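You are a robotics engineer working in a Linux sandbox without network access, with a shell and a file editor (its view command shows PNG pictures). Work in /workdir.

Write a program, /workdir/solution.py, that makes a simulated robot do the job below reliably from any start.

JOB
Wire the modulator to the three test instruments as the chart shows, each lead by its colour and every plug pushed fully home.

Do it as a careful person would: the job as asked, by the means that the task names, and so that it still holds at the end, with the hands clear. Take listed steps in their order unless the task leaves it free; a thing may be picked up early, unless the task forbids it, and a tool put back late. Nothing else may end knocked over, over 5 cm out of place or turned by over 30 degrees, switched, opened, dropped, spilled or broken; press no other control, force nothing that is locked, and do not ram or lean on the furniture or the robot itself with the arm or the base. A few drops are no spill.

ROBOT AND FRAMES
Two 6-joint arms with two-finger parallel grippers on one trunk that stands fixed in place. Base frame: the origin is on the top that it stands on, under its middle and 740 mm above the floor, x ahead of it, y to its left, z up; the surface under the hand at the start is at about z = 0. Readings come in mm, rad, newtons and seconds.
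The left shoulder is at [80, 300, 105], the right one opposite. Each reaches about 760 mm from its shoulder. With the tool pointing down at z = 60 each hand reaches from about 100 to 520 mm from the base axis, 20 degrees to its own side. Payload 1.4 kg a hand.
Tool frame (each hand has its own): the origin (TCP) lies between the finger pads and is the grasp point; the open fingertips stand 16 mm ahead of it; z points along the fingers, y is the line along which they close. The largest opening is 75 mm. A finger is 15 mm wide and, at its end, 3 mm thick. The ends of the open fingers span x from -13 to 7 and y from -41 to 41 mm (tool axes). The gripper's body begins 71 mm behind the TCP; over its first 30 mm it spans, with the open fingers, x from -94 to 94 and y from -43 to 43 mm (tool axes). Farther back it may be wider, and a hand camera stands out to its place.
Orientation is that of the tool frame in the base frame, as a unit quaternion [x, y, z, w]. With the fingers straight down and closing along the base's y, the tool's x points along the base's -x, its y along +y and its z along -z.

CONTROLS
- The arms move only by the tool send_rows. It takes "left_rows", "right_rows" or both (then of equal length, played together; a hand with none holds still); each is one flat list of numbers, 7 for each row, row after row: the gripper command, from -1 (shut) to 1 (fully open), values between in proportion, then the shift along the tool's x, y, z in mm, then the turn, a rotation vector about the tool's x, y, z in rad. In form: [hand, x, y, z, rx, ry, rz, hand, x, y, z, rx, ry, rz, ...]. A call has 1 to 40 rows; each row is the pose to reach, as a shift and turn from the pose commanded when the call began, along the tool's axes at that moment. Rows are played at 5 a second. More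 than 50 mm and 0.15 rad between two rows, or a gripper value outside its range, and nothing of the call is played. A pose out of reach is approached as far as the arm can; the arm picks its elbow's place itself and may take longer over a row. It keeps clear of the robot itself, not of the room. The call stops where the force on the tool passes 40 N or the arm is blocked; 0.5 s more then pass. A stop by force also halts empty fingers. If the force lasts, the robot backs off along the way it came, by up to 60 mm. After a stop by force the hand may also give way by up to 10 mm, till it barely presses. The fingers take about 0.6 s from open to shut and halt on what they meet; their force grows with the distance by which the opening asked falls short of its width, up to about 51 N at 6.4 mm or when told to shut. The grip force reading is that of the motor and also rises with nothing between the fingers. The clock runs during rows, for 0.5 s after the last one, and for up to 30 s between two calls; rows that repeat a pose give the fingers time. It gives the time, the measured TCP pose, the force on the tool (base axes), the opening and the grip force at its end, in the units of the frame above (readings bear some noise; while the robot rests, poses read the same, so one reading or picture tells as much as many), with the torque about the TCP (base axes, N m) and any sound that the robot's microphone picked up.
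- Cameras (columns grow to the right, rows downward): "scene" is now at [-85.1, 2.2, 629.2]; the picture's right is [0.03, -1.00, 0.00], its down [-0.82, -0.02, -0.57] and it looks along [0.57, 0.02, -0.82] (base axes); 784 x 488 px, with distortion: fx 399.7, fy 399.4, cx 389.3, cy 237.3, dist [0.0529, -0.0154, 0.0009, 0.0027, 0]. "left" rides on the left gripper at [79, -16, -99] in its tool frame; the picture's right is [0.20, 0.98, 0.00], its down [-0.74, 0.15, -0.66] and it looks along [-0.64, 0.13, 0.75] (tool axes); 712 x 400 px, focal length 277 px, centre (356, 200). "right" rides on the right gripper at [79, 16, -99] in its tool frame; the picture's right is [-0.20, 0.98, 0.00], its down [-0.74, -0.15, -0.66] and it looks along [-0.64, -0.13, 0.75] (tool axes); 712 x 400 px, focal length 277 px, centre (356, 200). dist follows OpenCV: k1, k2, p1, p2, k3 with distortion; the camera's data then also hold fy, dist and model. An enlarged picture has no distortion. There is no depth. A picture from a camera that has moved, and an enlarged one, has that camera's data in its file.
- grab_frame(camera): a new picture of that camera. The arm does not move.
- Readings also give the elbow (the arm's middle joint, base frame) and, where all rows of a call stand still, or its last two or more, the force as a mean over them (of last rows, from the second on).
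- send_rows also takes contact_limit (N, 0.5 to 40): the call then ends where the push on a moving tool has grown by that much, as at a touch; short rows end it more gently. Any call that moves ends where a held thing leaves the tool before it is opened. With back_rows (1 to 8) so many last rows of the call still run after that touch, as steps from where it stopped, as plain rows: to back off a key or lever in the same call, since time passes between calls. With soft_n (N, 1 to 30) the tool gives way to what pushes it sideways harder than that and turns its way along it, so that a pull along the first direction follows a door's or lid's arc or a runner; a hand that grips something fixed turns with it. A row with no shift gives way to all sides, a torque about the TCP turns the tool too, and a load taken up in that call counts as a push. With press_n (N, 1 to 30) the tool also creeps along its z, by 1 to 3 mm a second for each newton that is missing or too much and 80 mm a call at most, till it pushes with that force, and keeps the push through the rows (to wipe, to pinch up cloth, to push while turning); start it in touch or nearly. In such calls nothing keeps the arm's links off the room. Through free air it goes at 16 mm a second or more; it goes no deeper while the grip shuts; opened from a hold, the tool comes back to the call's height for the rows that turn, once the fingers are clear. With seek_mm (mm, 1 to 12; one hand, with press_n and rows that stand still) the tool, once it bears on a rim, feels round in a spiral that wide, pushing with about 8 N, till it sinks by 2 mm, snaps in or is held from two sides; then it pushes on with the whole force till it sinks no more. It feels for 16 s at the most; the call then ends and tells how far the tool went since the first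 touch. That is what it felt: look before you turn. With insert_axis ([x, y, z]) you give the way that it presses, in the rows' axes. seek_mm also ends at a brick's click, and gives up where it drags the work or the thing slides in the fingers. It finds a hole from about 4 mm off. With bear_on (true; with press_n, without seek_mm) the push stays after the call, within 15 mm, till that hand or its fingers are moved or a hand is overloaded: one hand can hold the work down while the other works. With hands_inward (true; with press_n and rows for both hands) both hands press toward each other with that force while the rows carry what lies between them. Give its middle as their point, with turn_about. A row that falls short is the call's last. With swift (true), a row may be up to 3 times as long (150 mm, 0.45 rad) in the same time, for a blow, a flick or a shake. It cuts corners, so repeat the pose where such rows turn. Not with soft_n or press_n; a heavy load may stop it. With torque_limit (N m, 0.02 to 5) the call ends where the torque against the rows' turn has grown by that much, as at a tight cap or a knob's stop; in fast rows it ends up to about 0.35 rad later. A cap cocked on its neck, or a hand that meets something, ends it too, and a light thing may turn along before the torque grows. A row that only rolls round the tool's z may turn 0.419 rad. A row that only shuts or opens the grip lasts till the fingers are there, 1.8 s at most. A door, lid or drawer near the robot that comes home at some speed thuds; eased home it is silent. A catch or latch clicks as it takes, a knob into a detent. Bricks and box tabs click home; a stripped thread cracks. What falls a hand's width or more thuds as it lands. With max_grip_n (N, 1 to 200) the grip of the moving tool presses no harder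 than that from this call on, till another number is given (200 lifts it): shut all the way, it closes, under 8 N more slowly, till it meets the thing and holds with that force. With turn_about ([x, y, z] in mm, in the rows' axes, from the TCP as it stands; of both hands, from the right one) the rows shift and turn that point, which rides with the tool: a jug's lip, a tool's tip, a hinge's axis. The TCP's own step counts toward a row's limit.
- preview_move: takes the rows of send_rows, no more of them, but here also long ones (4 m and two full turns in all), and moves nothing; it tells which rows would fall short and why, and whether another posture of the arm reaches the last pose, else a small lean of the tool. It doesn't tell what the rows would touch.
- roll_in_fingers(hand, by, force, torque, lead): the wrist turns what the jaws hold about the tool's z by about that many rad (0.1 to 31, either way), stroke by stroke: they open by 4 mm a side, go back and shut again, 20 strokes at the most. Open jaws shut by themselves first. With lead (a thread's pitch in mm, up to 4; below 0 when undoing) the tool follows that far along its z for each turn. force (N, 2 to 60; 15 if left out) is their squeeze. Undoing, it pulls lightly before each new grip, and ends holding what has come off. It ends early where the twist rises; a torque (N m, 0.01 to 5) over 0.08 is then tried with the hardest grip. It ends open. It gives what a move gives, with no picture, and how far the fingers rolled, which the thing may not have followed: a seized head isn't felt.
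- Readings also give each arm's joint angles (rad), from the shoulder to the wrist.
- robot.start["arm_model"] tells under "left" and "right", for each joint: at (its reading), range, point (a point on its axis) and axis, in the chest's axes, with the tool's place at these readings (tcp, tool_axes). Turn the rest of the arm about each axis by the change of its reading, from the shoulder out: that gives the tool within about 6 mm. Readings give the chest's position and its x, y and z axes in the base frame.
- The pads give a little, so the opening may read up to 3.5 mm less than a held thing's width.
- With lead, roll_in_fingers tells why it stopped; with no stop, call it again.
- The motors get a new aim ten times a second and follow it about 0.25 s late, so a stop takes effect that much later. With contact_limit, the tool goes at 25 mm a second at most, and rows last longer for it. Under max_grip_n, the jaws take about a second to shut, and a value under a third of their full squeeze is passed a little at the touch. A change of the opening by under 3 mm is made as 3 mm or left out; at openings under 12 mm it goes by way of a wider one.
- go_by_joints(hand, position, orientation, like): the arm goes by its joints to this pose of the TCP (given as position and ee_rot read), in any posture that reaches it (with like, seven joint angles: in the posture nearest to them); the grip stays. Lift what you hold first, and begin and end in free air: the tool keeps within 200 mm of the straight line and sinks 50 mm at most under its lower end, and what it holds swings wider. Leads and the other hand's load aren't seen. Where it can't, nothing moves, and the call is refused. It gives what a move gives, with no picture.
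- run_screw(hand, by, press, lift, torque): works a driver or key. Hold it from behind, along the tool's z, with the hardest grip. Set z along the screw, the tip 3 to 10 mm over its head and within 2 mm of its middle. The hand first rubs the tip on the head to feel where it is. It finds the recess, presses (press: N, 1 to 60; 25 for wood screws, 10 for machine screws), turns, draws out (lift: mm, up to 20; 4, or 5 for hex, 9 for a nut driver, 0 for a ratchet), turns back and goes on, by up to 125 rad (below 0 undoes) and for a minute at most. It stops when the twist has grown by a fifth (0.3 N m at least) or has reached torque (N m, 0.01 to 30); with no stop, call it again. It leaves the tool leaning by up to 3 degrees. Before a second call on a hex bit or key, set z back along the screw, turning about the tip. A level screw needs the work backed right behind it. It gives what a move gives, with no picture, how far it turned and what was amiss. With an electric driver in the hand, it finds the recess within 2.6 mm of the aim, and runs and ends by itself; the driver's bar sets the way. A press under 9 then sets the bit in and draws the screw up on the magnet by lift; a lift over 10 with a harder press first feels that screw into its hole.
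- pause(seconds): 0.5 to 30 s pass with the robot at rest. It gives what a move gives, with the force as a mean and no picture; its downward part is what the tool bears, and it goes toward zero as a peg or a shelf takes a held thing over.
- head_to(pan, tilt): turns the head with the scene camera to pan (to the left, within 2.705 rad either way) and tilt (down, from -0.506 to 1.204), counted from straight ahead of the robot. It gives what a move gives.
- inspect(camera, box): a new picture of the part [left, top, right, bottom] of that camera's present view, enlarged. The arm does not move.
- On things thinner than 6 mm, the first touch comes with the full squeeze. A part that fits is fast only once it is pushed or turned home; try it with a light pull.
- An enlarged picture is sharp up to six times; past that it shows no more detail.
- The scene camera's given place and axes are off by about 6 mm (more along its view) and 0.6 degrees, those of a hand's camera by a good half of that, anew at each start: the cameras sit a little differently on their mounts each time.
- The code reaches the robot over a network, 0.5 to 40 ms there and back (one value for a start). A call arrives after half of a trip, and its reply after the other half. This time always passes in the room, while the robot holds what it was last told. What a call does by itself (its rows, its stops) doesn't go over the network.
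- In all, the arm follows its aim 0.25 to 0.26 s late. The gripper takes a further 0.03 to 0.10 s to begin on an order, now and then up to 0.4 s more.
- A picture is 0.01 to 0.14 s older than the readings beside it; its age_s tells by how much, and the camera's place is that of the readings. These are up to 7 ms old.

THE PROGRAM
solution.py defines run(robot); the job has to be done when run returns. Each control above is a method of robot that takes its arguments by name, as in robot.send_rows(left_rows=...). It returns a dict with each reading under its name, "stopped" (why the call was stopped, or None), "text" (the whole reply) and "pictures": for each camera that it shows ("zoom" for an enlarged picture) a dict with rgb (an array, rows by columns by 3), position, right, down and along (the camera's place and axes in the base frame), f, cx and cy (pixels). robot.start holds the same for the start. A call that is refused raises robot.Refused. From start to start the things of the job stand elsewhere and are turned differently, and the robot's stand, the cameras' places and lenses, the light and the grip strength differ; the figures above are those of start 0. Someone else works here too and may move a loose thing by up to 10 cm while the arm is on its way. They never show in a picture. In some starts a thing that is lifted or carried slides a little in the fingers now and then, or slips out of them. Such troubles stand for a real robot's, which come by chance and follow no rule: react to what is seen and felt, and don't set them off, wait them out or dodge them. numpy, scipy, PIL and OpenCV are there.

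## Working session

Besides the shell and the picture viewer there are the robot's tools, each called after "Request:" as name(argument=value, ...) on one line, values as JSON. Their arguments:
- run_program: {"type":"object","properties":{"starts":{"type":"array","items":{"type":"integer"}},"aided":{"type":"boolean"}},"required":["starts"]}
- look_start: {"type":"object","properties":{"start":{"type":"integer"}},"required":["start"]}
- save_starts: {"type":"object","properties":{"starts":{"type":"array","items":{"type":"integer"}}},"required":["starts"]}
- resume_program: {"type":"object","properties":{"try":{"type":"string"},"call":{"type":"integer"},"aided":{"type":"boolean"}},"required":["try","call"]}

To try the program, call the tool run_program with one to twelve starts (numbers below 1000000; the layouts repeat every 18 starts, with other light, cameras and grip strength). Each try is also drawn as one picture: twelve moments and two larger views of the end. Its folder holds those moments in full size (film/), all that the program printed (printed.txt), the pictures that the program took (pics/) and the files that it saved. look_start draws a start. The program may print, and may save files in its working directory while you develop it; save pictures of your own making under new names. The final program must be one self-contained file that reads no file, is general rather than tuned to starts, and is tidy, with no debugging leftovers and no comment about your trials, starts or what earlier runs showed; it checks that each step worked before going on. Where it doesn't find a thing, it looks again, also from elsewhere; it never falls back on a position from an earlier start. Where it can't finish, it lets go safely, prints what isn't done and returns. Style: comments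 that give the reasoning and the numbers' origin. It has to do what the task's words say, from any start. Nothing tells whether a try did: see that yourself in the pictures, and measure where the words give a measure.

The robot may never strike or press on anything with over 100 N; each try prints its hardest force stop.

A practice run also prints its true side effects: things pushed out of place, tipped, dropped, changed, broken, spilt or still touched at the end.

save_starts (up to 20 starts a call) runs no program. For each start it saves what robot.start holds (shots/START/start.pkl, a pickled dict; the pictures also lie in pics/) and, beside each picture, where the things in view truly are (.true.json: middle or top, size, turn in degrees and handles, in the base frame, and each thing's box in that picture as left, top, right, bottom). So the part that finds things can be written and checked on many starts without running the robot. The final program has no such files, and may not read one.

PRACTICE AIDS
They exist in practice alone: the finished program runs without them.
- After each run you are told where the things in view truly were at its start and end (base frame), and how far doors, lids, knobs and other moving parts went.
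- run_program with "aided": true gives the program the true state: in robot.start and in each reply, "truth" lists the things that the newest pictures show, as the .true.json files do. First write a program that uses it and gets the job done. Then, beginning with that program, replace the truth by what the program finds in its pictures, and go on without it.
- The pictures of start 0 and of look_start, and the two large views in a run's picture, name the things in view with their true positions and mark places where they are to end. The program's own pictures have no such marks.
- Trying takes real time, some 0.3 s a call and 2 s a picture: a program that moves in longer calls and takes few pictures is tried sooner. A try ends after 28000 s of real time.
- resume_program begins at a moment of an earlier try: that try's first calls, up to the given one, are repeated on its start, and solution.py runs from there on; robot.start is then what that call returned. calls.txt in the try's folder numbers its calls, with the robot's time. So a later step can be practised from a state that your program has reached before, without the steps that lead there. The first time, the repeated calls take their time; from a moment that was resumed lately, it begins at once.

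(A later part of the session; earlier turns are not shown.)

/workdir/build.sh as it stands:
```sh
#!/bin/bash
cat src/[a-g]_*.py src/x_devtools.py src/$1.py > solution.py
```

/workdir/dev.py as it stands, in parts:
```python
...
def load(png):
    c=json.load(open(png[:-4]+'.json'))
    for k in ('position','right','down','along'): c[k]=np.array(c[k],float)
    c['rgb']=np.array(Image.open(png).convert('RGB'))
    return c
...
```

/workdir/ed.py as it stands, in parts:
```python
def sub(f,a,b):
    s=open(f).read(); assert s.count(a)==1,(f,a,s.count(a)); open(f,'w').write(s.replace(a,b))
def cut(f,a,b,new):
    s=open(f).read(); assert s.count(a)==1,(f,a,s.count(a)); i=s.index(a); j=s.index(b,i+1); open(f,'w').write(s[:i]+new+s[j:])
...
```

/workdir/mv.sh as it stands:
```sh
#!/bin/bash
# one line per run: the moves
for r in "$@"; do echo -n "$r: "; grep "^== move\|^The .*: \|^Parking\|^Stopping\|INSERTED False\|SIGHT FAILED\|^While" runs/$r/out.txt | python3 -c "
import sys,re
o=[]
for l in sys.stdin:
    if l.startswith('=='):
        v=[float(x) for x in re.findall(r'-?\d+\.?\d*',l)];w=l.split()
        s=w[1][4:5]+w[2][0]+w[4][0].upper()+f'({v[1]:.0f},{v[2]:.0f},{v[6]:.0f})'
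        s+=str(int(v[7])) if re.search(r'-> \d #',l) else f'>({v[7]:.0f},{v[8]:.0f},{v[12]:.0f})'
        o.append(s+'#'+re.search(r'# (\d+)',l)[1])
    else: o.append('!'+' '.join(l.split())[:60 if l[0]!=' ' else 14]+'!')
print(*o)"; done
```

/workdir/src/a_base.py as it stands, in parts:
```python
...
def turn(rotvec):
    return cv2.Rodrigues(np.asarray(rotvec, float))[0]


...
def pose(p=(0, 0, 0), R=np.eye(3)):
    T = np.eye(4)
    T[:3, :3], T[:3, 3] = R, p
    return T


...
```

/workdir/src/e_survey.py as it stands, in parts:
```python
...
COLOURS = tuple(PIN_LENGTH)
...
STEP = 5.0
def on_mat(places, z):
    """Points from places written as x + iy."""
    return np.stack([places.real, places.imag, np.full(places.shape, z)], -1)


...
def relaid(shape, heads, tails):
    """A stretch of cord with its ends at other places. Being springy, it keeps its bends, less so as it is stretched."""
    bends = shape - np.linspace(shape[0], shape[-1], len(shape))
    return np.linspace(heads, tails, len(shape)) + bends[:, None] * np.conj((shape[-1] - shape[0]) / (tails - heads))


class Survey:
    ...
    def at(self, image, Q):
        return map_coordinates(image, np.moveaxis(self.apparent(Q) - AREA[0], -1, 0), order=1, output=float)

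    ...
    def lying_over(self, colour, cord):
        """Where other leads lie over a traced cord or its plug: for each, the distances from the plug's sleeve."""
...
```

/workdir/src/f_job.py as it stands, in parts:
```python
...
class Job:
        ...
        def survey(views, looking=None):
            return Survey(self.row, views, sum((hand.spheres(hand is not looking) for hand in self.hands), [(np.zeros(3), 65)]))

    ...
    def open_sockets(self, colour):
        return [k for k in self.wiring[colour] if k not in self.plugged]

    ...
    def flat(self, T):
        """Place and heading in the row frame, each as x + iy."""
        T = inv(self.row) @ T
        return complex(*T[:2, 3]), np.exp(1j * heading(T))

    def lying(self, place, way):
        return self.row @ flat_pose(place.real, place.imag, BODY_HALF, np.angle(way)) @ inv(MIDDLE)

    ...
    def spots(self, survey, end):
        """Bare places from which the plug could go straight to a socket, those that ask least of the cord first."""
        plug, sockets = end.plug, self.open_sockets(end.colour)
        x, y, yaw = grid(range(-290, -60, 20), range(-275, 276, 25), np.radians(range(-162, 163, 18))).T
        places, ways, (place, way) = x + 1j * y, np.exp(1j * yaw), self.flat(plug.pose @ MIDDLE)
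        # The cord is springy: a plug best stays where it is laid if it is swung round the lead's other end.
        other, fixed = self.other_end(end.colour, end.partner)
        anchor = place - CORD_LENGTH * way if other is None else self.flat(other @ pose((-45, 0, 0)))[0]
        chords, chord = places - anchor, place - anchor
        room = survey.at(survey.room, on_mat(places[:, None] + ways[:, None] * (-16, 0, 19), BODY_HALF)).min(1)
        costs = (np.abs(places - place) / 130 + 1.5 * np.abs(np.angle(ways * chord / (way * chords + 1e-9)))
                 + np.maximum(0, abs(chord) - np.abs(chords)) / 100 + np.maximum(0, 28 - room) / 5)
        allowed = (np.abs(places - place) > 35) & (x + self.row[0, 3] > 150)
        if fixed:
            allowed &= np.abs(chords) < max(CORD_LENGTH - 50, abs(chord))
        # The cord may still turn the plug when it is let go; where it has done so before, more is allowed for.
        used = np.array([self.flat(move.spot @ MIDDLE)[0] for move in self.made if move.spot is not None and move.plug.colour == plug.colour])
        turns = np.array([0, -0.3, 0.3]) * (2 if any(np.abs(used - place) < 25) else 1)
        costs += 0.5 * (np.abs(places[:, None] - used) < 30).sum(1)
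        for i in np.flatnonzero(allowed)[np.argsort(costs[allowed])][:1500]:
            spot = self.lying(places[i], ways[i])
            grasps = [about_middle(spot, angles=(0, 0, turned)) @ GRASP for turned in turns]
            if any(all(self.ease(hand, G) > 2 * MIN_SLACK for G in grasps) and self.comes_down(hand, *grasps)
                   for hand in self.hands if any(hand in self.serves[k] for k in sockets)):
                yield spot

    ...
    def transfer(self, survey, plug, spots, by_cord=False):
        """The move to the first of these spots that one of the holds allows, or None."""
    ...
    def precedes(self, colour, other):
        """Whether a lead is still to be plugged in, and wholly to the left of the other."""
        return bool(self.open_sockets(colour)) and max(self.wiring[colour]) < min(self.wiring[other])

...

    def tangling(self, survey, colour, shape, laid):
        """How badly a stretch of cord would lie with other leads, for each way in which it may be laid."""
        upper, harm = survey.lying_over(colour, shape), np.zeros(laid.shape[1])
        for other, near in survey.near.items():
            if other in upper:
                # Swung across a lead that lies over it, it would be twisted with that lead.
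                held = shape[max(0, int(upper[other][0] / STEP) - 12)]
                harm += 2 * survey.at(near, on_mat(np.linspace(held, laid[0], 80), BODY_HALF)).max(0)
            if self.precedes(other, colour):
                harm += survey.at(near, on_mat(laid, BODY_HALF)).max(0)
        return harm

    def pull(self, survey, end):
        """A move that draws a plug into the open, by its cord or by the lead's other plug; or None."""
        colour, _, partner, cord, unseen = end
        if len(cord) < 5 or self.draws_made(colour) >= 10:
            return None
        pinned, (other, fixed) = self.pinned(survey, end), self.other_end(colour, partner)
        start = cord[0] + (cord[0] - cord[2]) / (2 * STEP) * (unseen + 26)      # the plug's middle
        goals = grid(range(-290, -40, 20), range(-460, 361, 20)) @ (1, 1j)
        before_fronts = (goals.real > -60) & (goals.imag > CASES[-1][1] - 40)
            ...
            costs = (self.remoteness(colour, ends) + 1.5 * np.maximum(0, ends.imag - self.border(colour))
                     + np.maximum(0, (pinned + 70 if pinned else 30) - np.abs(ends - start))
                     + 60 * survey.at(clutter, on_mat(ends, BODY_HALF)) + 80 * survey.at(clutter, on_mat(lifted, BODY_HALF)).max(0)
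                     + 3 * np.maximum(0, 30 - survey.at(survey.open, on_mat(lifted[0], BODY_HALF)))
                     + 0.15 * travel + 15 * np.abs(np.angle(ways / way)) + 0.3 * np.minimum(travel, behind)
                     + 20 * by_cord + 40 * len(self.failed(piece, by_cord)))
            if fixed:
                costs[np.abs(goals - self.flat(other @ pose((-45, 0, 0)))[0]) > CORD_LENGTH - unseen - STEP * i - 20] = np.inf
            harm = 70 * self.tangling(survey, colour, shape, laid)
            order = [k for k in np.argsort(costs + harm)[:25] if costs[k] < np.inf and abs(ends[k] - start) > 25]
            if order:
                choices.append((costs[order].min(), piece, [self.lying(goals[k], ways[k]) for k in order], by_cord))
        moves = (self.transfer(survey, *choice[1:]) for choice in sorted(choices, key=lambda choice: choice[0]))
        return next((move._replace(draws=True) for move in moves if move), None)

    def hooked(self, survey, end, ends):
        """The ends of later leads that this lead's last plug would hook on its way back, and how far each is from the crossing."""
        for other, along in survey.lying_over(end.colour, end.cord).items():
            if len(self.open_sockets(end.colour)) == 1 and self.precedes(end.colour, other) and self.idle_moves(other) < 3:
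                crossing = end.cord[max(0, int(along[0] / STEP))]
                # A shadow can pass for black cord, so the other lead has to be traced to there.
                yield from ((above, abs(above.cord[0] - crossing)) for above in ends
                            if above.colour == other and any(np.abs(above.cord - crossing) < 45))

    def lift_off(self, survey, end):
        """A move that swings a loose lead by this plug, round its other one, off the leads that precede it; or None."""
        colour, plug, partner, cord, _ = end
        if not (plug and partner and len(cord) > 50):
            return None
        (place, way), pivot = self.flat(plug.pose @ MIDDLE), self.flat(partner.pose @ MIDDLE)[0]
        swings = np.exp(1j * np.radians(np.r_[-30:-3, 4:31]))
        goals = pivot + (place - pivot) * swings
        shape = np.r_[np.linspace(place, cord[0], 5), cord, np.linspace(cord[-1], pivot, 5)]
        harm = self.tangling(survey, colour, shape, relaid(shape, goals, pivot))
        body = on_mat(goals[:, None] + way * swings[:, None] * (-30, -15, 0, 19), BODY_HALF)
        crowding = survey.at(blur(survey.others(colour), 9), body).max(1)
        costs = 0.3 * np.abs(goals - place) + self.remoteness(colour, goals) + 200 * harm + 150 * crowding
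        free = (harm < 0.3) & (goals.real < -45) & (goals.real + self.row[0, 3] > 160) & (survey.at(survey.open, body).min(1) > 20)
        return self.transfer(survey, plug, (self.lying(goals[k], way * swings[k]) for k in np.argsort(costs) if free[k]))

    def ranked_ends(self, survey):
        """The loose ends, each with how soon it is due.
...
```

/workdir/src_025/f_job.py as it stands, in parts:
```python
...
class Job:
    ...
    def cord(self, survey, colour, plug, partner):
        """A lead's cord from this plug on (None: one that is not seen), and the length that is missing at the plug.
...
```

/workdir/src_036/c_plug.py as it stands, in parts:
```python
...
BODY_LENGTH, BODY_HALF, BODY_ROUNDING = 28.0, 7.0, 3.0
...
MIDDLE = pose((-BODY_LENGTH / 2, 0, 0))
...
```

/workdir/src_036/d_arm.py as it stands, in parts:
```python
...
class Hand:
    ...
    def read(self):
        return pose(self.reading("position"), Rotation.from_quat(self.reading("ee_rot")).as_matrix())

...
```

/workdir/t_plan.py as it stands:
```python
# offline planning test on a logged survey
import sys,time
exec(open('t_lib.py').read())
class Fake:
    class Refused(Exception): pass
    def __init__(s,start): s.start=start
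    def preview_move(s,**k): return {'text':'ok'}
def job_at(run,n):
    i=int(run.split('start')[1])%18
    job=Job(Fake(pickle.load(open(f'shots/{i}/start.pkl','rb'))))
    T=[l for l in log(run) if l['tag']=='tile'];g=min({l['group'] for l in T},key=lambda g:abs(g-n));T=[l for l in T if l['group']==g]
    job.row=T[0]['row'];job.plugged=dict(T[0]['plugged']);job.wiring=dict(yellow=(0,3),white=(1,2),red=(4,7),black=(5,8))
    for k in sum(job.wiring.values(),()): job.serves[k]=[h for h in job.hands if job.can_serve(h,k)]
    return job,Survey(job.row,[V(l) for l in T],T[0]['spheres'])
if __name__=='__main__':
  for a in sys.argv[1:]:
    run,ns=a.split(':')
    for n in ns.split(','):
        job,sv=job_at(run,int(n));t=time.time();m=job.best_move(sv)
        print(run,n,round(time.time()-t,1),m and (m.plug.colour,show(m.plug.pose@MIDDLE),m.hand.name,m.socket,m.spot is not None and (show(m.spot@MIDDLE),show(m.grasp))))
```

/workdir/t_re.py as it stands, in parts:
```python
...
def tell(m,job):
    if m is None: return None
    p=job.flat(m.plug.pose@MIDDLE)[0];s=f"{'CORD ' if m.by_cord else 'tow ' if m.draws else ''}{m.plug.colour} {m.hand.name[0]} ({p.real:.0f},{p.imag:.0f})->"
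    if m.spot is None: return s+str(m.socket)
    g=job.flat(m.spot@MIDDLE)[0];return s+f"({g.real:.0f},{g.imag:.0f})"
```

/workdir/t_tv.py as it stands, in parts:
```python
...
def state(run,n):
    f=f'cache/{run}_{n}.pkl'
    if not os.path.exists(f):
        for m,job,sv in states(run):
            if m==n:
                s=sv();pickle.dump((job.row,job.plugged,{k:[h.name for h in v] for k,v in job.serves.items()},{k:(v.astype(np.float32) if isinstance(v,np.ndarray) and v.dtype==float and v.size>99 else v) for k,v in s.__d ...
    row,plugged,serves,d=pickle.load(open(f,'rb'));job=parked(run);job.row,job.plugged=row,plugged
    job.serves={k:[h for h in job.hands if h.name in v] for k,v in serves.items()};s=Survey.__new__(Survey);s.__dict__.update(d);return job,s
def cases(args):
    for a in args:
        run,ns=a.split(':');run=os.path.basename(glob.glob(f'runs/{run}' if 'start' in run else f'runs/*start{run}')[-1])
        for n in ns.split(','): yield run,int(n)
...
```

```bash
cd /workdir && cat t_re.py; python3 - <<'E'
import pickle
L=pickle.load(open('runs/038_start259/log.pkl','rb'))
print(sorted({e['group'] for e in L if e['tag']=='tile'}))
E
grep -n "^loose" runs/038_start259/out.txt | sed 's/.*#//' | tr '\n' ' '
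```

```text
# offline replay of the surveys of final-build runs (pictures) and dev runs (log)
import sys,time,json,glob,os
exec(open('t_plan.py').read().split("if __name__")[0])
def PV(f):
    j=json.load(open(f[:-3]+'json'));j['rgb']=cv2.imread(f)[...,::-1];return View(j)
def parked(run):
    i=int(run.split('start')[1])%18
    job=Job(Fake(pickle.load(open(f'shots/{i}/start.pkl','rb'))))
    for h in job.hands:
        T=flat_pose(290,h.side*360,370,h.side*0.28)@pose(R=leaning(1.1));q=h.chain.solve(T)
        job.readings.update({h.name+'_position':T[:3,3],h.name+'_ee_rot':Rotation.from_matrix(T[:3,:3]).as_quat(),h.name+'_joint angles':np.insert(q,2,0)});h.command=T;h.opening=26
    job.wiring=dict(yellow=(0,3),white=(1,2),red=(4,7),black=(5,8));return job
def states(run):
    """(n, job, survey) for each survey from the head"""
    job=parked(run);col={k:c for c,s in job.wiring.items() for k in s}
    def ready(row):
        job.row=row
        if not job.serves:
            for k in col: job.serves[k]=[h for h in job.hands if job.can_serve(h,k)]
    if os.path.exists(f'runs/{run}/log.pkl'):
        T=[l for l in log(run) if l['tag']=='tile']
        for g in sorted({l['group'] for l in T}):
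            G=[l for l in T if l['group']==g]
            if len(G)!=2: continue
            ready(G[0]['row']);job.plugged=dict(G[0]['plugged']);yield g,job,lambda:Survey(job.row,[V(l) for l in G],G[0]['spheres'])
        return
    fs=sorted(glob.glob(f'runs/{run}/pics/*.png'),key=lambda f:int(f.split('/')[-1].split('_')[0]));num=lambda f:int(f.split('/')[-1].split('_')[0])
    ready(locate_row(PV([f for f in fs if 'scene' in f][1])))
    sph=sum((h.spheres(True) for h in job.hands),[(np.zeros(3),65)]);seats={};last=0;wide=[]
    for f in fs:
        if 'zoom' not in f or num(f)<20: continue
        j=json.load(open(f[:-3]+'json'))
        if j['position'][2]<550: continue
        if num(f)>last+1: seats={};wide=[]
        last=num(f)
        if j['f']>1700:
            v=PV(f);k=min(col,key=lambda k:np.linalg.norm(v.project(apply(job.row,(-10,SOCKET_Y[k],SOCKET_Z)))-v.size/2));seats[k]=col[k]
        else:
            wide.append(f)
            if len(wide)==2 and j['along'][2]>-.86:
                job.plugged=dict(seats);yield num(f),job,lambda:Survey(job.row,[PV(w) for w in wide],sph)
def top(sv,job=None,scale=1):
    im=np.full(sv.seen.shape+(3,),(60,110,80),np.float32)*np.where(sv.seen,1,.5)[...,None]
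    for c,rgb in dict(yellow=(255,220,0),white=(255,255,255),red=(255,40,40),black=(0,0,0)).items():
        s=sv.shares[c].clip(0,1)[...,None];im=im*(1-s)+s*np.array(rgb)
    return np.ascontiguousarray(im.astype(np.uint8)[::-1,::-1])
def px(z): return np.stack([AREA[1,1]-np.imag(z),AREA[1,0]-np.real(z)],-1).astype(np.int32)
def tell(m,job):
    if m is None: return None
    p=job.flat(m.plug.pose@MIDDLE)[0];s=f"{'CORD ' if m.by_cord else 'tow ' if m.draws else ''}{m.plug.colour} {m.hand.name[0]} ({p.real:.0f},{p.imag:.0f})->"
    if m.spot is None: return s+str(m.socket)
    g=job.flat(m.spot@MIDDLE)[0];return s+f"({g.real:.0f},{g.imag:.0f})"
[42, 74, 120, 124, 146, 150, 193, 197, 236, 240, 291, 295, 356, 360, 429, 433, 527, 531, 646, 650, 692, 696, 758, 762, 783, 825, 865, 912, 938, 994, 1037, 1064, 1101, 1121, 1158, 1178, 1200, 1235, 1258, 1319, 1349]
 42  74  126  152  199  242  297  362  435  533  652  698  764  783  825  865  912  938  994  1037  1064  1101  1121  1158  1178  1200  1235  1258  1319  1349 
```

```bash
cd /workdir && python3 t_tv.py 259:42,74,120,146,291,646,692,758,825
```

```text
(no output)
```

View /workdir/pics/m.png

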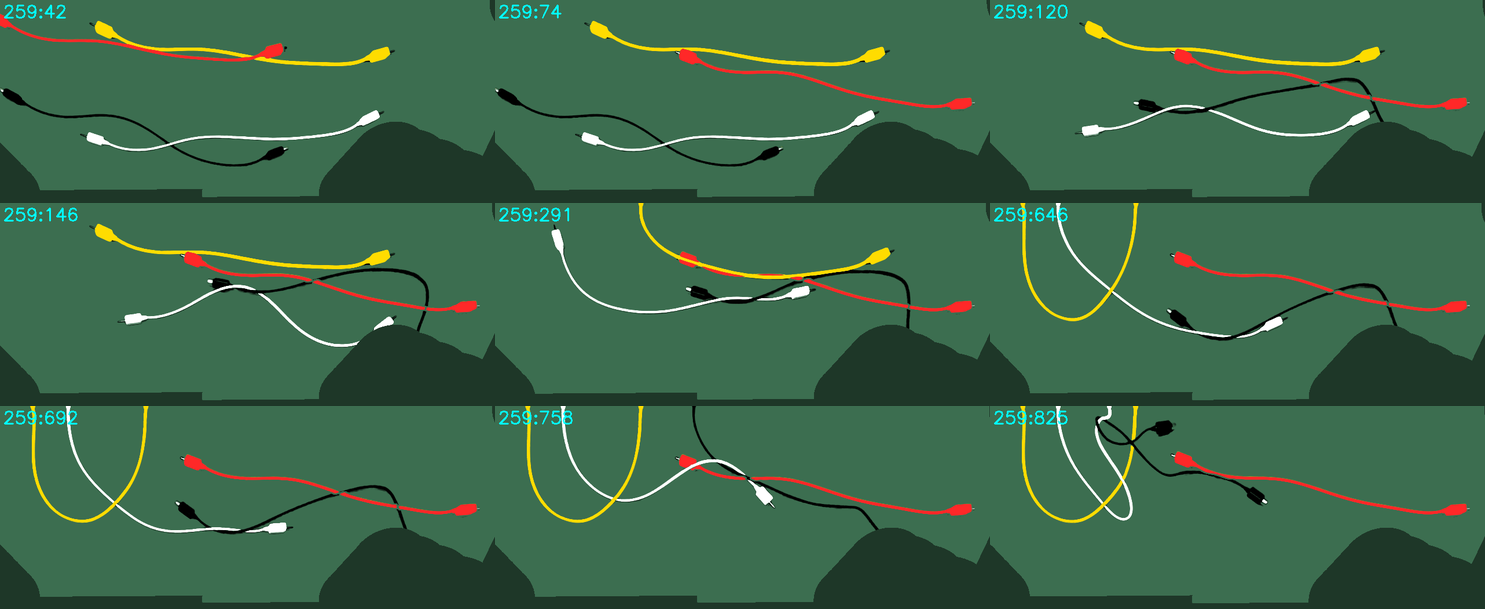

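```bash
cd /workdir && python3 - <<'E'
import pickle
for s in (249,250):
    L=pickle.load(open(f'runs/038_start{s}/log.pkl','rb'))
    from collections import Counter
    c=Counter(e['group'] for e in L if e['tag']=='tile')
    print(s,[g for g in sorted(c) if c[g]==2])
E
./mv.sh 038_start249 038_start250; sed -n 60,231p src/e_survey.py
```

```text
249 [43, 76, 112, 153, 198, 241, 358, 409, 452, 545, 591, 667, 717, 761, 780]
250 [42, 71, 99, 151, 187, 216, 284, 323, 363, 405, 449, 491, 535]
038_start249: TrR(281,-256,-64)>(219,-494,-85)#61 TbR(226,-209,-65)>(199,-474,-77)#97 wR(174,158,68)2#113 yR(209,84,77)3#154 CwL(173,-182,-119)>(198,-34,-101)#225 !The white cord: it has slipped! wL(148,-174,-96)1#283 !INSERTED False! yR(342,-334,-55)>(158,-259,-72)#391 rR(223,-487,-82)>(295,-491,-73)#434 rR(279,-30,58)4#500 CyL(266,-51,-101)>(297,146,-99)#571 !The yellow cord: the arm does not get to its place! yL(169,-274,-98)0#592 !INSERTED False! bR(235,-8,63)5#674 rR(275,-288,-73)7#718 bR(202,-398,-78)8#762 !The black plug: stopped in row 2 (right hand): the force on ! bR(201,-398,-78)8#781 wL(370,171,0)1#822 rL(371,6,0)4#849 rL(368,6,0)4#875 rL(369,6,0)4#901
038_start250: TrR(314,-374,-80)>(367,-541,-60)#56 TbR(265,-310,-65)>(267,-541,-72)#84 wL(314,220,68)1#112 bR(287,-74,60)>(399,-91,46)#171 bR(268,-517,-71)>(352,-534,-60)#200 yR(236,219,98)3#236 bR(380,-103,38)5#285 yR(311,-255,-79)>(247,-256,-90)#345 yL(249,-259,-90)0#364 wL(290,-255,-80)2#406 rR(353,-81,66)4#450 bR(340,-484,-73)8#492 rR(353,-416,-59)7#536
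    lines = [np.abs(v - v0 - slope * (u - u0)) < 6 for u0, v0 in zip(u, v) for slope in np.arange(-0.1, 0.1, 0.005)]
    on_line = max(lines, key=np.sum, default=[])
    if np.sum(on_line) != len(SOCKET_Y):
        return None
    wiring = {colour: () for colour in COLOURS}
    for k, (u0, v0) in enumerate(sorted(zip(u[on_line], v[on_line]))):
        across = image[v0 + 18:v0 + 26, u0 - 18:u0 + 19].mean(0)
        across = across - (across[0] + across[-1]) / 2
        red, green, blue = across[16:21].mean(0)
        # The white line is hardly lighter than the paper, but it has a dark border as all lines do.
        if np.ptp(across[:, 1]) > 0.15:
            wiring["yellow" if green - blue > 0.4 else "red" if red - green > 0.4 else "black" if green < -0.6 else "white"] += (k,)
    return wiring if all(len(sockets) == 2 for sockets in wiring.values()) else None


# ---------------------------------------------------------------- the mat from above

AREA = np.array([(-420, -515), (-8, 430)])    # row frame: from the arms' bases to the fronts, and past both ends
# Places in a plug's frame by which it is known.
IN_BODY = grid(np.arange(-25, -2, 4.4), (0,), (-3, 3))
ON_RELIEF = grid((-32, -35, -38), (0,), (0,))
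ON_CORD = grid((-42, -46, -50), (0,), (-2,))
ON_PIN = grid((5, 7, 9), (0,), (0,))
AHEAD = np.r_[grid((16, 20, 24), (-3, 3), (0,)), grid((3, 6), (-7, 7), (0,))]
FLANK = np.r_[grid(np.arange(-26, 0, 5), (10,), (0,)), grid((-38, -42), (8,), (0,))]
CORD_LENGTH = 400.0     # between the plugs' sleeves
STEP = 5.0


def on_mat(places, z):
    """Points from places written as x + iy."""
    return np.stack([places.real, places.imag, np.full(places.shape, z)], -1)


def towed(chain, goals):
    """Where the joints of a chain on the mat end up when its first one is drawn straight to each of the goals."""
    chains = np.tile(chain, (len(goals), 1))
    for head in np.linspace(chain[0], goals, 16)[1:]:
        chains[:, 0] = head
        for k, length in enumerate(np.abs(np.diff(chain))):
            link = chains[:, k + 1] - chains[:, k]
            chains[:, k + 1] = chains[:, k] + link * np.minimum(1, length / (np.abs(link) + 1e-9))
    return chains


def relaid(shape, heads, tails):
    """A stretch of cord with its ends at other places. Being springy, it keeps its bends, less so as it is stretched."""
    bends = shape - np.linspace(shape[0], shape[-1], len(shape))
    return np.linspace(heads, tails, len(shape)) + bends[:, None] * np.conj((shape[-1] - shape[0]) / (tails - heads))


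class Survey:
    """The mat at the plugs' height, 1 mm to a pixel, from pictures that were all taken from one place."""

    def __init__(self, row, views, spheres):
        """spheres: middles and radii that cover the robot, which hides what lies behind it."""
        self.row, self.eye = row, apply(inv(row), views[0].T[:3, 3])
        x, y = np.meshgrid(*map(np.arange, *AREA), indexing="ij")
        P = apply(row, np.stack([x, y, np.full(x.shape, BODY_HALF)], -1))
        rgb, self.seen = np.zeros(P.shape, np.float32), np.zeros(x.shape, bool)
        for view in views:
            inside = view.inside(view.project(P), 2)
            rgb[inside] = view.sample(view.rgb, P)[inside]
            self.seen |= inside
        for x0, x1, y0, y1, _ in BESIDE:
            self.seen &= ~((x > x0) & (x < x1) & (y > y0) & (y < y1))
        rays = unit(P - views[0].T[:3, 3])
        for middle, radius in spheres:
            towards = middle - views[0].T[:3, 3]
            self.seen &= rays @ towards < np.sqrt(max(towards @ towards - radius ** 2, 0))
        image = np.log(blur(rgb, 0.8) + 10)
        image[~self.seen] = np.median(image[self.seen], 0) if self.seen.any() else 0
        # Light and shade vary over the mat, so each place is compared with the green round it.
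        rough = image - cv2.resize(median_filter(image[8::16, 8::16], (11, 11, 1)), image.shape[1::-1])
        green = self.seen & (np.ptp(rough, axis=2) < 0.09)
        weight = cv2.erode(green.astype(np.float32), np.ones((7, 7))) * np.exp(3 * np.minimum(rough[..., 1], 0))
        mat = (blur(image * weight[..., None], 14) + 1e-3 * (image - rough)) / (blur(weight, 14)[..., None] + 1e-3)
        self.shares = {colour: share * self.seen for colour, share in colour_shares(image - mat).items()}
        # Glare may bleach the top of a yellow plug (under 400 square mm) to white, but leaves it a yellow rim.
        _, labels, stats, _ = cv2.connectedComponentsWithStats((self.shares["yellow"] < 0.25).astype(np.uint8), connectivity=4)
        bleached = self.shares["white"] * ((labels == 0) | (stats[labels, cv2.CC_STAT_AREA] < 400))
        self.shares["yellow"] += bleached
        self.shares["white"] -= bleached
        # The rim of red on green looks black, and so do the steel plates under the arms.
        plates = (np.abs(P[..., 0] - 60) < 50) & (np.abs(np.abs(P[..., 1]) - 300) < 115)
        self.shares["black"] *= ~plates * (1 - ramp(cv2.dilate(self.shares["red"], np.ones((5, 5))), 0, 0.5))
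        self.grey = cv2.dilate(self.shares["white"] + self.shares["black"], np.ones((3, 3)))
        # Full on a lead, and fading out over the 14 mm by which a drawn cord may land off its course.
        self.near = {colour: ramp(blur(share, 6), 0.02, 0.25) for colour, share in self.shares.items()}
        # How far each place is from what is hidden, and from that or any lead.
        self.open, self.room = (cv2.distanceTransform(free.astype(np.uint8), cv2.DIST_L2, 3)
                                for free in (self.seen, self.seen & (sum(self.shares.values()) < 0.5)))

    def apparent(self, Q):
        """Where points of the row frame appear from the camera."""
        return self.eye[:2] + (Q[..., :2] - self.eye[:2]) * (self.eye[2] - BODY_HALF) / (self.eye[2] - Q[..., 2:])

    def at(self, image, Q):
        return map_coordinates(image, np.moveaxis(self.apparent(Q) - AREA[0], -1, 0), order=1, output=float)

    def under(self, image, P, points):
        return self.at(image, apply(inv(self.row) @ P, points))

    def likeness(self, share, middles, yaw):
        """How well a plug with this heading fits at each of these middles: about 1 for a clear one."""
        def mean(points, image=share):
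            return self.at(image, middles[:, None] + apply(flat_pose(0, 0, 0, yaw) @ inv(MIDDLE), points)).mean(1)

        # Seen aslant, the body also covers some mat on either side of it.
        slant = (middles[0] - self.eye)[:2] @ (-np.sin(yaw), np.cos(yaw)) / self.eye[2]
        flank = FLANK + (0, 5 * abs(slant), 0)
        body = np.min([mean(IN_BODY + (0, y, 0)) for y in (-4.5, 0, 4.5)], 0)
        cord = np.max([mean(ON_CORD + (0, y, 0)) for y in (-4, -2, 0, 2, 4)], 0)
        return (body - 0.7 * np.maximum(mean(flank), mean(flank * (1, -1, 1))) - 0.4 * mean(AHEAD)
                + 0.3 * (mean(ON_RELIEF) - 1) + 0.2 * (cord - 1) + 0.2 * (mean(ON_PIN, self.grey) - 1))

    def plugs(self, colour):
        """How clear each of this colour's plugs is and its pose, the clearest first."""
        share = self.shares[colour]
        thick = blur(share, 4)      # a cord reaches 0.5 in this, a body over 0.8; larger things stay full in a wider blur
        peaks = np.argwhere((thick == cv2.dilate(thick, np.ones((11, 11)))) & (thick > 0.55) & (blur(share, 9) < 0.95))
        found = []
        if colour == "black":       # a part of an arm may stand out of its cover
            share = np.maximum(share, ~self.seen)
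        for peak in peaks:
            middles = grid(*(v + np.arange(-6, 7, 2) for v in peak + AREA[0]), (BODY_HALF,))
            yaws = np.radians(np.arange(0, 360, 7.5))
            scores = np.array([self.likeness(share, middles, yaw) for yaw in yaws])
            # Poses that fit nearly as well as the best are averaged.
            weights = np.maximum(scores - scores.max() + 0.1, 0)
            middle = np.average(middles, 0, weights.sum(0))
            yaw = np.angle(weights.sum(1) @ np.exp(1j * yaws))
            found.append((scores.max(), self.row @ flat_pose(*middle, yaw) @ inv(MIDDLE)))
        plugs = []
        for score, P in sorted(found, key=lambda f: -f[0]):
            if score > 0.2 and all(gap(P @ MIDDLE, Q @ MIDDLE)[0] > 14 for _, Q in plugs):
                plugs.append((score, P))
        return plugs

    def others(self, colour):
        return sum(share for other, share in self.shares.items() if other != colour)

    def crowding(self, colour, P, x):
        """The share that other leads take up of the place for fingers at x along this plug."""
        return self.under(self.others(colour), P, grid(x + np.arange(-12, 13, 2), range(-16, 17, 2), (0,))).mean()

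    def trace(self, colour, P):
        """Follow the cord from a plug at P, under other cords too: places (row frame, x + iy) STEP apart."""
        own = blur(self.shares[colour], 1.2)
        either = np.maximum(own, 0.4 * blur(sum(self.shares.values()), 1.2))
        start, behind = self.apparent(apply(inv(self.row) @ P, [(-40, 0, 0), (-41, 0, 0)])) @ (1, 1j)
        places, way, blind = [start], behind - start, 0
        bends = np.radians(np.arange(-40, 41, 4))
        while len(places) < CORD_LENGTH / STEP and blind < 14:
            ways = way / abs(way) * np.exp(1j * bends)
            ahead = self.at(either, on_mat(places[-1] + ways[:, None] * np.arange(3, 16, 1.5), BODY_HALF))
            way = ways[np.argmax(ahead.mean(1) - 0.15 * bends ** 2)]
            places.append(places[-1] + STEP * way)
            blind = blind + 1 if self.at(own, on_mat(np.array(places[-1:]), BODY_HALF)) < 0.3 else 0
        return np.array(places[:len(places) - blind])

    def lying_over(self, colour, cord):
        """Where other leads lie over a traced cord or its plug: for each, the distances from the plug's sleeve."""
        if len(cord) < 5:
            return {}
        along = STEP * np.arange(-6, len(cord))
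        cord = np.r_[cord[0] + (cord[0] - cord[1]) * np.arange(6, 0, -1), cord]
        offsets = np.arange(-2, 3)[:, None] + (-1.5j, 0, 1.5j)
        points = on_mat(cord[:, None, None] + np.gradient(cord)[:, None, None] / STEP * offsets, BODY_HALF)
        hidden = self.at(self.shares[colour], points).max(2) < 0.4
        over = {other: along[(hidden & (self.at(share, points[:, :, 1]) > 0.6)).any(1)] for other, share in self.shares.items()}
        return {other: at for other, at in over.items() if len(at)}
```

```bash
cd /workdir && python3 t_tv.py 249:43,112,153,198,241,358,409,545,667 250:99,151,187
```

```text
(no output)
```

View /workdir/pics/m.png

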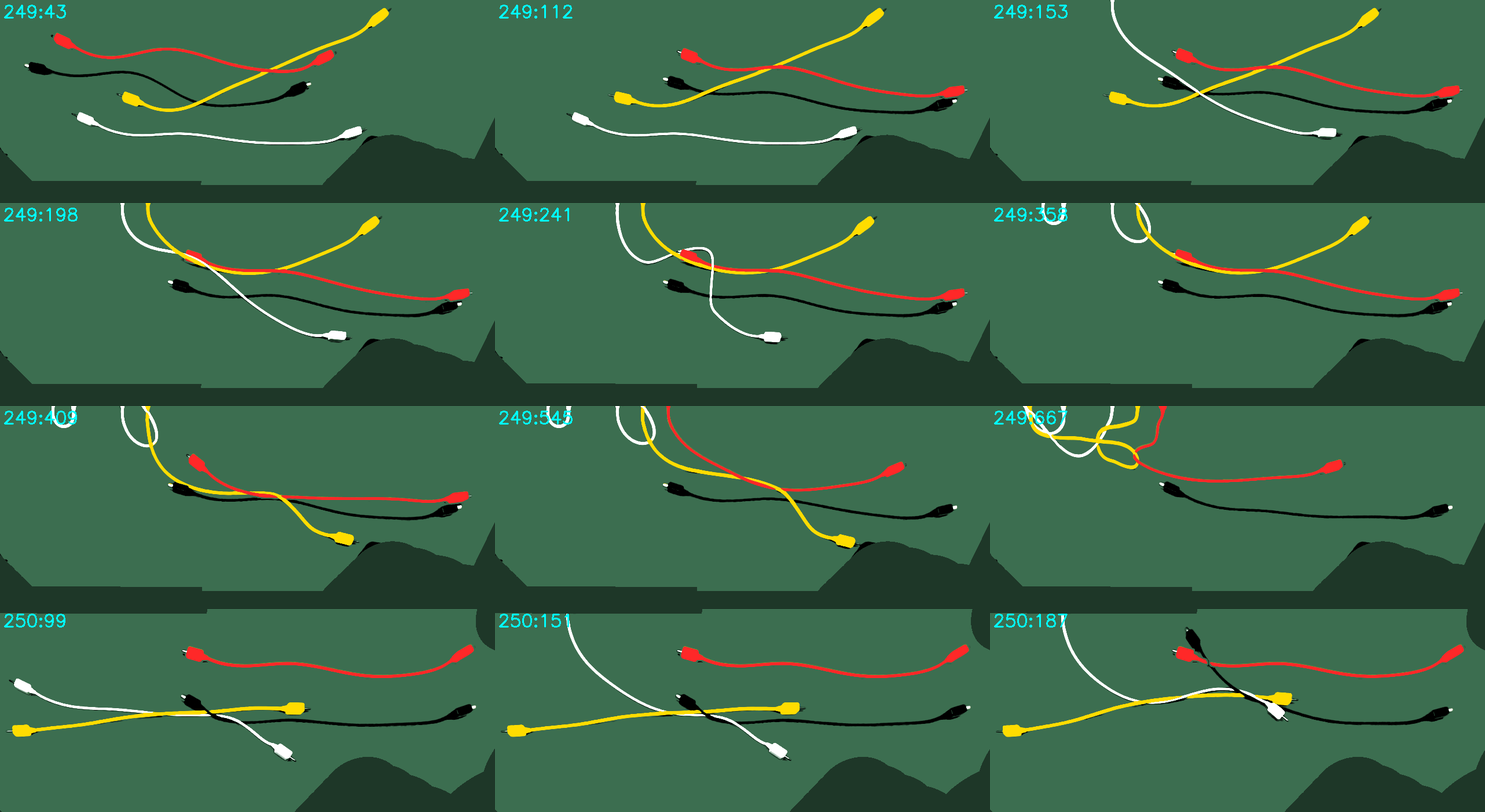

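```bash
cd /workdir && cat t_pl.py ed.py; sed -n 1,12p t_plan.py
```

```text
# planned move on cached states, drawn
exec(open('t_tv.py').read().split("if __name__=='__main__':\n    ims")[0])
from multiprocessing import Pool
def one(c):
    run,n=c;job,sv=state(run,n)
    sv.near={colour: ramp(blur(share, 6), 0.02, 0.25) for colour, share in sv.shares.items()}
    calls=[];t0=job.tangling
    job.tangling=lambda s,c,shape,laid:(calls.append((t0(s,c,shape,laid),shape,laid[0],laid)),calls[-1][0])[1];hm=''
    t=time.process_time();m=job.best_move(sv);t=time.process_time()-t;im=top(sv)
    if m:
        p=job.flat(m.plug.pose@MIDDLE)[0];g=job.flat(m.spot@MIDDLE)[0] if m.spot is not None else 1j*SOCKET_Y[m.socket]-10
        cv2.arrowedLine(im,tuple(px(p)),tuple(px(g)),(0,255,255),2,tipLength=.05)
        for col,shape,G,ends in calls[::-1]:
            if m.spot is not None and abs(shape[0]-p)<1:
                k=np.argmin(abs(G-g));hm=f'h{col[k]:.1f}'
                cv2.polylines(im,[px(ends[:,k])],False,(255,0,255),3);break
    im=np.ascontiguousarray(im[:350,90:]);cv2.putText(im,f"{run.split('start')[1]}:{n}",(5,340),0,1,(0,255,255),2)
    return f"{run[-3:]}:{n} {t:.1f}s {tell(m,job)} {hm}",im
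if __name__=='__main__':
    with Pool(2) as P: R=P.map(one,list(cases(sys.argv[1:])))
    print('; '.join(r[0] for r in R));mont('pics/m.png',[r[1] for r in R],4,.44)
def sub(f,a,b):
    s=open(f).read(); assert s.count(a)==1,(f,a,s.count(a)); open(f,'w').write(s.replace(a,b))
def cut(f,a,b,new):
    s=open(f).read(); assert s.count(a)==1,(f,a,s.count(a)); i=s.index(a); j=s.index(b,i+1); open(f,'w').write(s[:i]+new+s[j:])
J='src/f_job.py'
# offline planning test on a logged survey
import sys,time
exec(open('t_lib.py').read())
class Fake:
    class Refused(Exception): pass
    def __init__(s,start): s.start=start
    def preview_move(s,**k): return {'text':'ok'}
def job_at(run,n):
    i=int(run.split('start')[1])%18
    job=Job(Fake(pickle.load(open(f'shots/{i}/start.pkl','rb'))))
    T=[l for l in log(run) if l['tag']=='tile'];g=min({l['group'] for l in T},key=lambda g:abs(g-n));T=[l for l in T if l['group']==g]
    job.row=T[0]['row'];job.plugged=dict(T[0]['plugged']);job.wiring=dict(yellow=(0,3),white=(1,2),red=(4,7),black=(5,8))
```

```bash
cd /workdir && cat > /tmp/e1.py <<'E'
from ed import *
cut(J,'''    def tangling(self, survey, colour, shape, laid):''','''    def pull(self''','''    def twisting(self, survey, colour, shape, goals):
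        """For each lead that lies over a stretch of cord: whether its head, taken to each goal, would cross back over it."""
        # The cord swings about a place some way before the crossing, where the other lead holds it down.
        held = {other: shape[max(0, int(along[0] / STEP) - 12)] for other, along in survey.lying_over(colour, shape).items()}
        return {other: survey.at(survey.near[other], on_mat(np.linspace(place, goals, 80), BODY_HALF)).max(0) for other, place in held.items()}

    def tangling(self, survey, colour, shape, laid):
        """How badly a stretch of cord would lie with other leads, for each way in which it may be laid."""
        landing = [survey.at(survey.near[other], on_mat(laid, BODY_HALF)).max(0) for other in COLOURS if self.precedes(other, colour)]
        return sum(landing) + 2 * sum(self.twisting(survey, colour, shape, laid[0]).values()) + np.zeros(laid.shape[1])

''')
E
PYTHONPATH=. python3 /tmp/e1.py && ./build.sh x_dev && cat > /tmp/t1.py <<'E'
exec(open('t_tv.py').read().split("if __name__=='__main__':\n    ims")[0])
for run,n in cases(sys.argv[1:]):
    job,sv=state(run,n)
    t0=job.transfer
    def tr(s,piece,spots,by_cord=False):
        spots=list(spots);m=t0(s,piece,spots,by_cord);print('  ',piece.colour,by_cord,np.round(job.flat(piece.pose@MIDDLE)[0]),'->',np.round(job.flat(spots[0]@MIDDLE)[0]) if spots else None,tell(m,job));return None
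    job.transfer=tr
    for r,e in job.ranked_ends(sv):
        if e.colour=='black' and e.cord[0].imag>e.cord[-1].imag: print(sv.lying_over('black',e.cord));job.pull(sv,e)
E
python3 /tmp/t1.py 259:74
```

```text
{'white': array([265.])}
   black False (-273-135j) -> (-230-460j) black r (-273,-135)->(-210,-420)
   black True (-294-66j) -> (-230-460j) None
   black True (-293-51j) -> (-110-360j) None
   black True (-291-36j) -> (-130-340j) None
   black True (-284-7j) -> (-150-320j) CORD black r (-284,-7)->(-170,-280)
   black True (-288-21j) -> (-130-320j) None
   black True (-279+7j) -> (-130-300j) CORD black r (-279,7)->(-170,-280)
   black True (-213+125j) -> (-190-180j) CORD black r (-213,125)->(-190,-180)
   black True (-272+21j) -> (-170-300j) CORD black r (-272,21)->(-150,-280)
   black True (-210+139j) -> (-190-160j) CORD black r (-210,139)->(-190,-160)
   black True (-208+154j) -> (-190-160j) CORD black r (-208,154)->(-190,-160)
   black True (-208+169j) -> (-190-140j) CORD black r (-208,169)->(-190,-140)
   black True (-208+184j) -> (-190-120j) CORD black r (-208,184)->(-190,-120)
   black True (-209+199j) -> (-190-100j) CORD black l (-209,199)->(-190,-100)
   black True (-218+111j) -> (-190-200j) CORD black r (-218,111)->(-190,-200)
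   black True (-208+244j) -> (-190-60j) CORD black l (-208,244)->(-190,-60)
   black True (-210+229j) -> (-190-80j) CORD black l (-210,229)->(-190,-80)
   black True (-210+214j) -> (-190-100j) CORD black l (-210,214)->(-190,-100)
   black True (-240+71j) -> (-170-240j) CORD black r (-240,71)->(-170,-240)
   black True (-232+84j) -> (-170-220j) CORD black r (-232,84)->(-170,-220)
   black True (-205+259j) -> (-190-40j) CORD black l (-205,259)->(-190,-40)
   black True (-193+286j) -> (-190-20j) CORD black l (-193,286)->(-190,-20)
   black True (-200+273j) -> (-190-40j) CORD black l (-200,273)->(-190,-40)
   black True (-225+97j) -> (-190-220j) CORD black r (-225,97)->(-190,-220)
```

```bash
cd /workdir && cat > /tmp/e2.py <<'E'
from ed import *
cut(J,'''    def twisting(self''','''    def pull(self''','''    def landing(self, survey, colour, laid):
        """On how many of the leads that precede it a cord would come to lie, for each way in which it may be laid."""
        return sum((survey.at(survey.near[other], on_mat(laid, BODY_HALF)).max(0) for other in COLOURS if self.precedes(other, colour)),
                   np.zeros(laid.shape[1]))

''')
sub(J,'''            harm = 70 * self.tangling(survey, colour, shape, laid)
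''','''            twists = survey.twists(colour, shape, goals)
            harm = 70 * self.landing(survey, colour, laid) + 140 * sum(twists.values())
''')
cut(J,'''                choices.append((costs[order].min()''','''    def hooked(self''','''                # A loose lead that would be twisted with this one is waited for, as it is taken up first anyway.
                waits = any(twist[order[0]] > 0.5 and self.precedes(other, colour) and len(self.open_sockets(other)) == 2
                            for other, twist in twists.items())
                choices.append((costs[order].min(), waits, piece, [self.lying(goals[k], ways[k]) for k in order], by_cord))
        for _, waits, *choice in sorted(choices, key=lambda choice: choice[0]):
            move = self.transfer(survey, *choice)
            if move:
                return None if waits else move._replace(draws=True)
        return None

''')
sub(J,'''        harm = self.tangling(survey, colour, shape, relaid(shape, goals, pivot))
''','''        harm = self.landing(survey, colour, relaid(shape, goals, pivot)) + 2 * sum(survey.twists(colour, shape, goals).values())
''')
sub(J,'''np.maximum(0, 28 - room) / 5)
''','''np.maximum(0, 28 - room) / 5
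                 + 2 * sum(survey.twists(plug.colour, end.cord, places).values()))
''')
sub(J,'''            for other, along in survey.lying_over(end.colour, end.cord).items():
                # A loose lead on this one would be hooked, so it goes first; close to the plug, it takes this one's turn.
''','''            for other, along in survey.lying_over(end.colour, end.cord).items():
                if self.precedes(end.colour, other):
                    continue        # hooked while it is still loose, a later lead can be drawn out again
                # A loose lead on this one would be hooked, so it goes first; close to the plug, it takes this one's turn.
''')
s=open('src/e_survey.py').read()
s+='''
    def twists(self, colour, cord, goals):
        """For each lead that lies over a cord: whether the cord's head, taken to each goal, would cross back over it."""
        # The cord swings about a place some way before the crossing, where the other lead holds it down.
        held = {other: cord[max(0, int(along[0] / STEP) - 12)] for other, along in self.lying_over(colour, cord).items()}
        return {other: self.at(self.near[other], on_mat(np.linspace(place, goals, 80), BODY_HALF)).max(0) for other, place in held.items()}
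'''
open('src/e_survey.py','w').write(s)
s=open('t_pl.py').read()
s=s.replace("calls=[];t0=job.tangling\n    job.tangling=lambda s,c,shape,laid:(calls.append((t0(s,c,shape,laid),shape,laid[0],laid)),calls[-1][0])[1];hm=''","hm=''")
i=s.index("        for col,shape");j=s.index("    im=np.asc")
s=s[:i]+s[j:]
open('t_pl.py','w').write(s)
E
PYTHONPATH=. python3 /tmp/e2.py && ./build.sh x_dev && python3 t_pl.py 259:74,646,692 249:112,153,358,409 250:99,151
```

```text
259:74 2.5s tow black r (-273,-135)->(-210,-420) ; 259:646 1.3s black r (-206,15)->(-178,18) ; 259:692 0.9s white l (-218,-141)->2 ; 249:112 1.3s yellow r (-179,118)->3 ; 249:153 0.9s yellow r (-179,118)->3 ; 249:358 2.9s yellow r (-46,-300)->(-70,-200) ; 249:409 1.9s red r (-166,-453)->(-94,-457) ; 250:99 2.0s white l (-141,301)->1 ; 250:151 3.2s black r (-169,7)->(-57,-11) 
```

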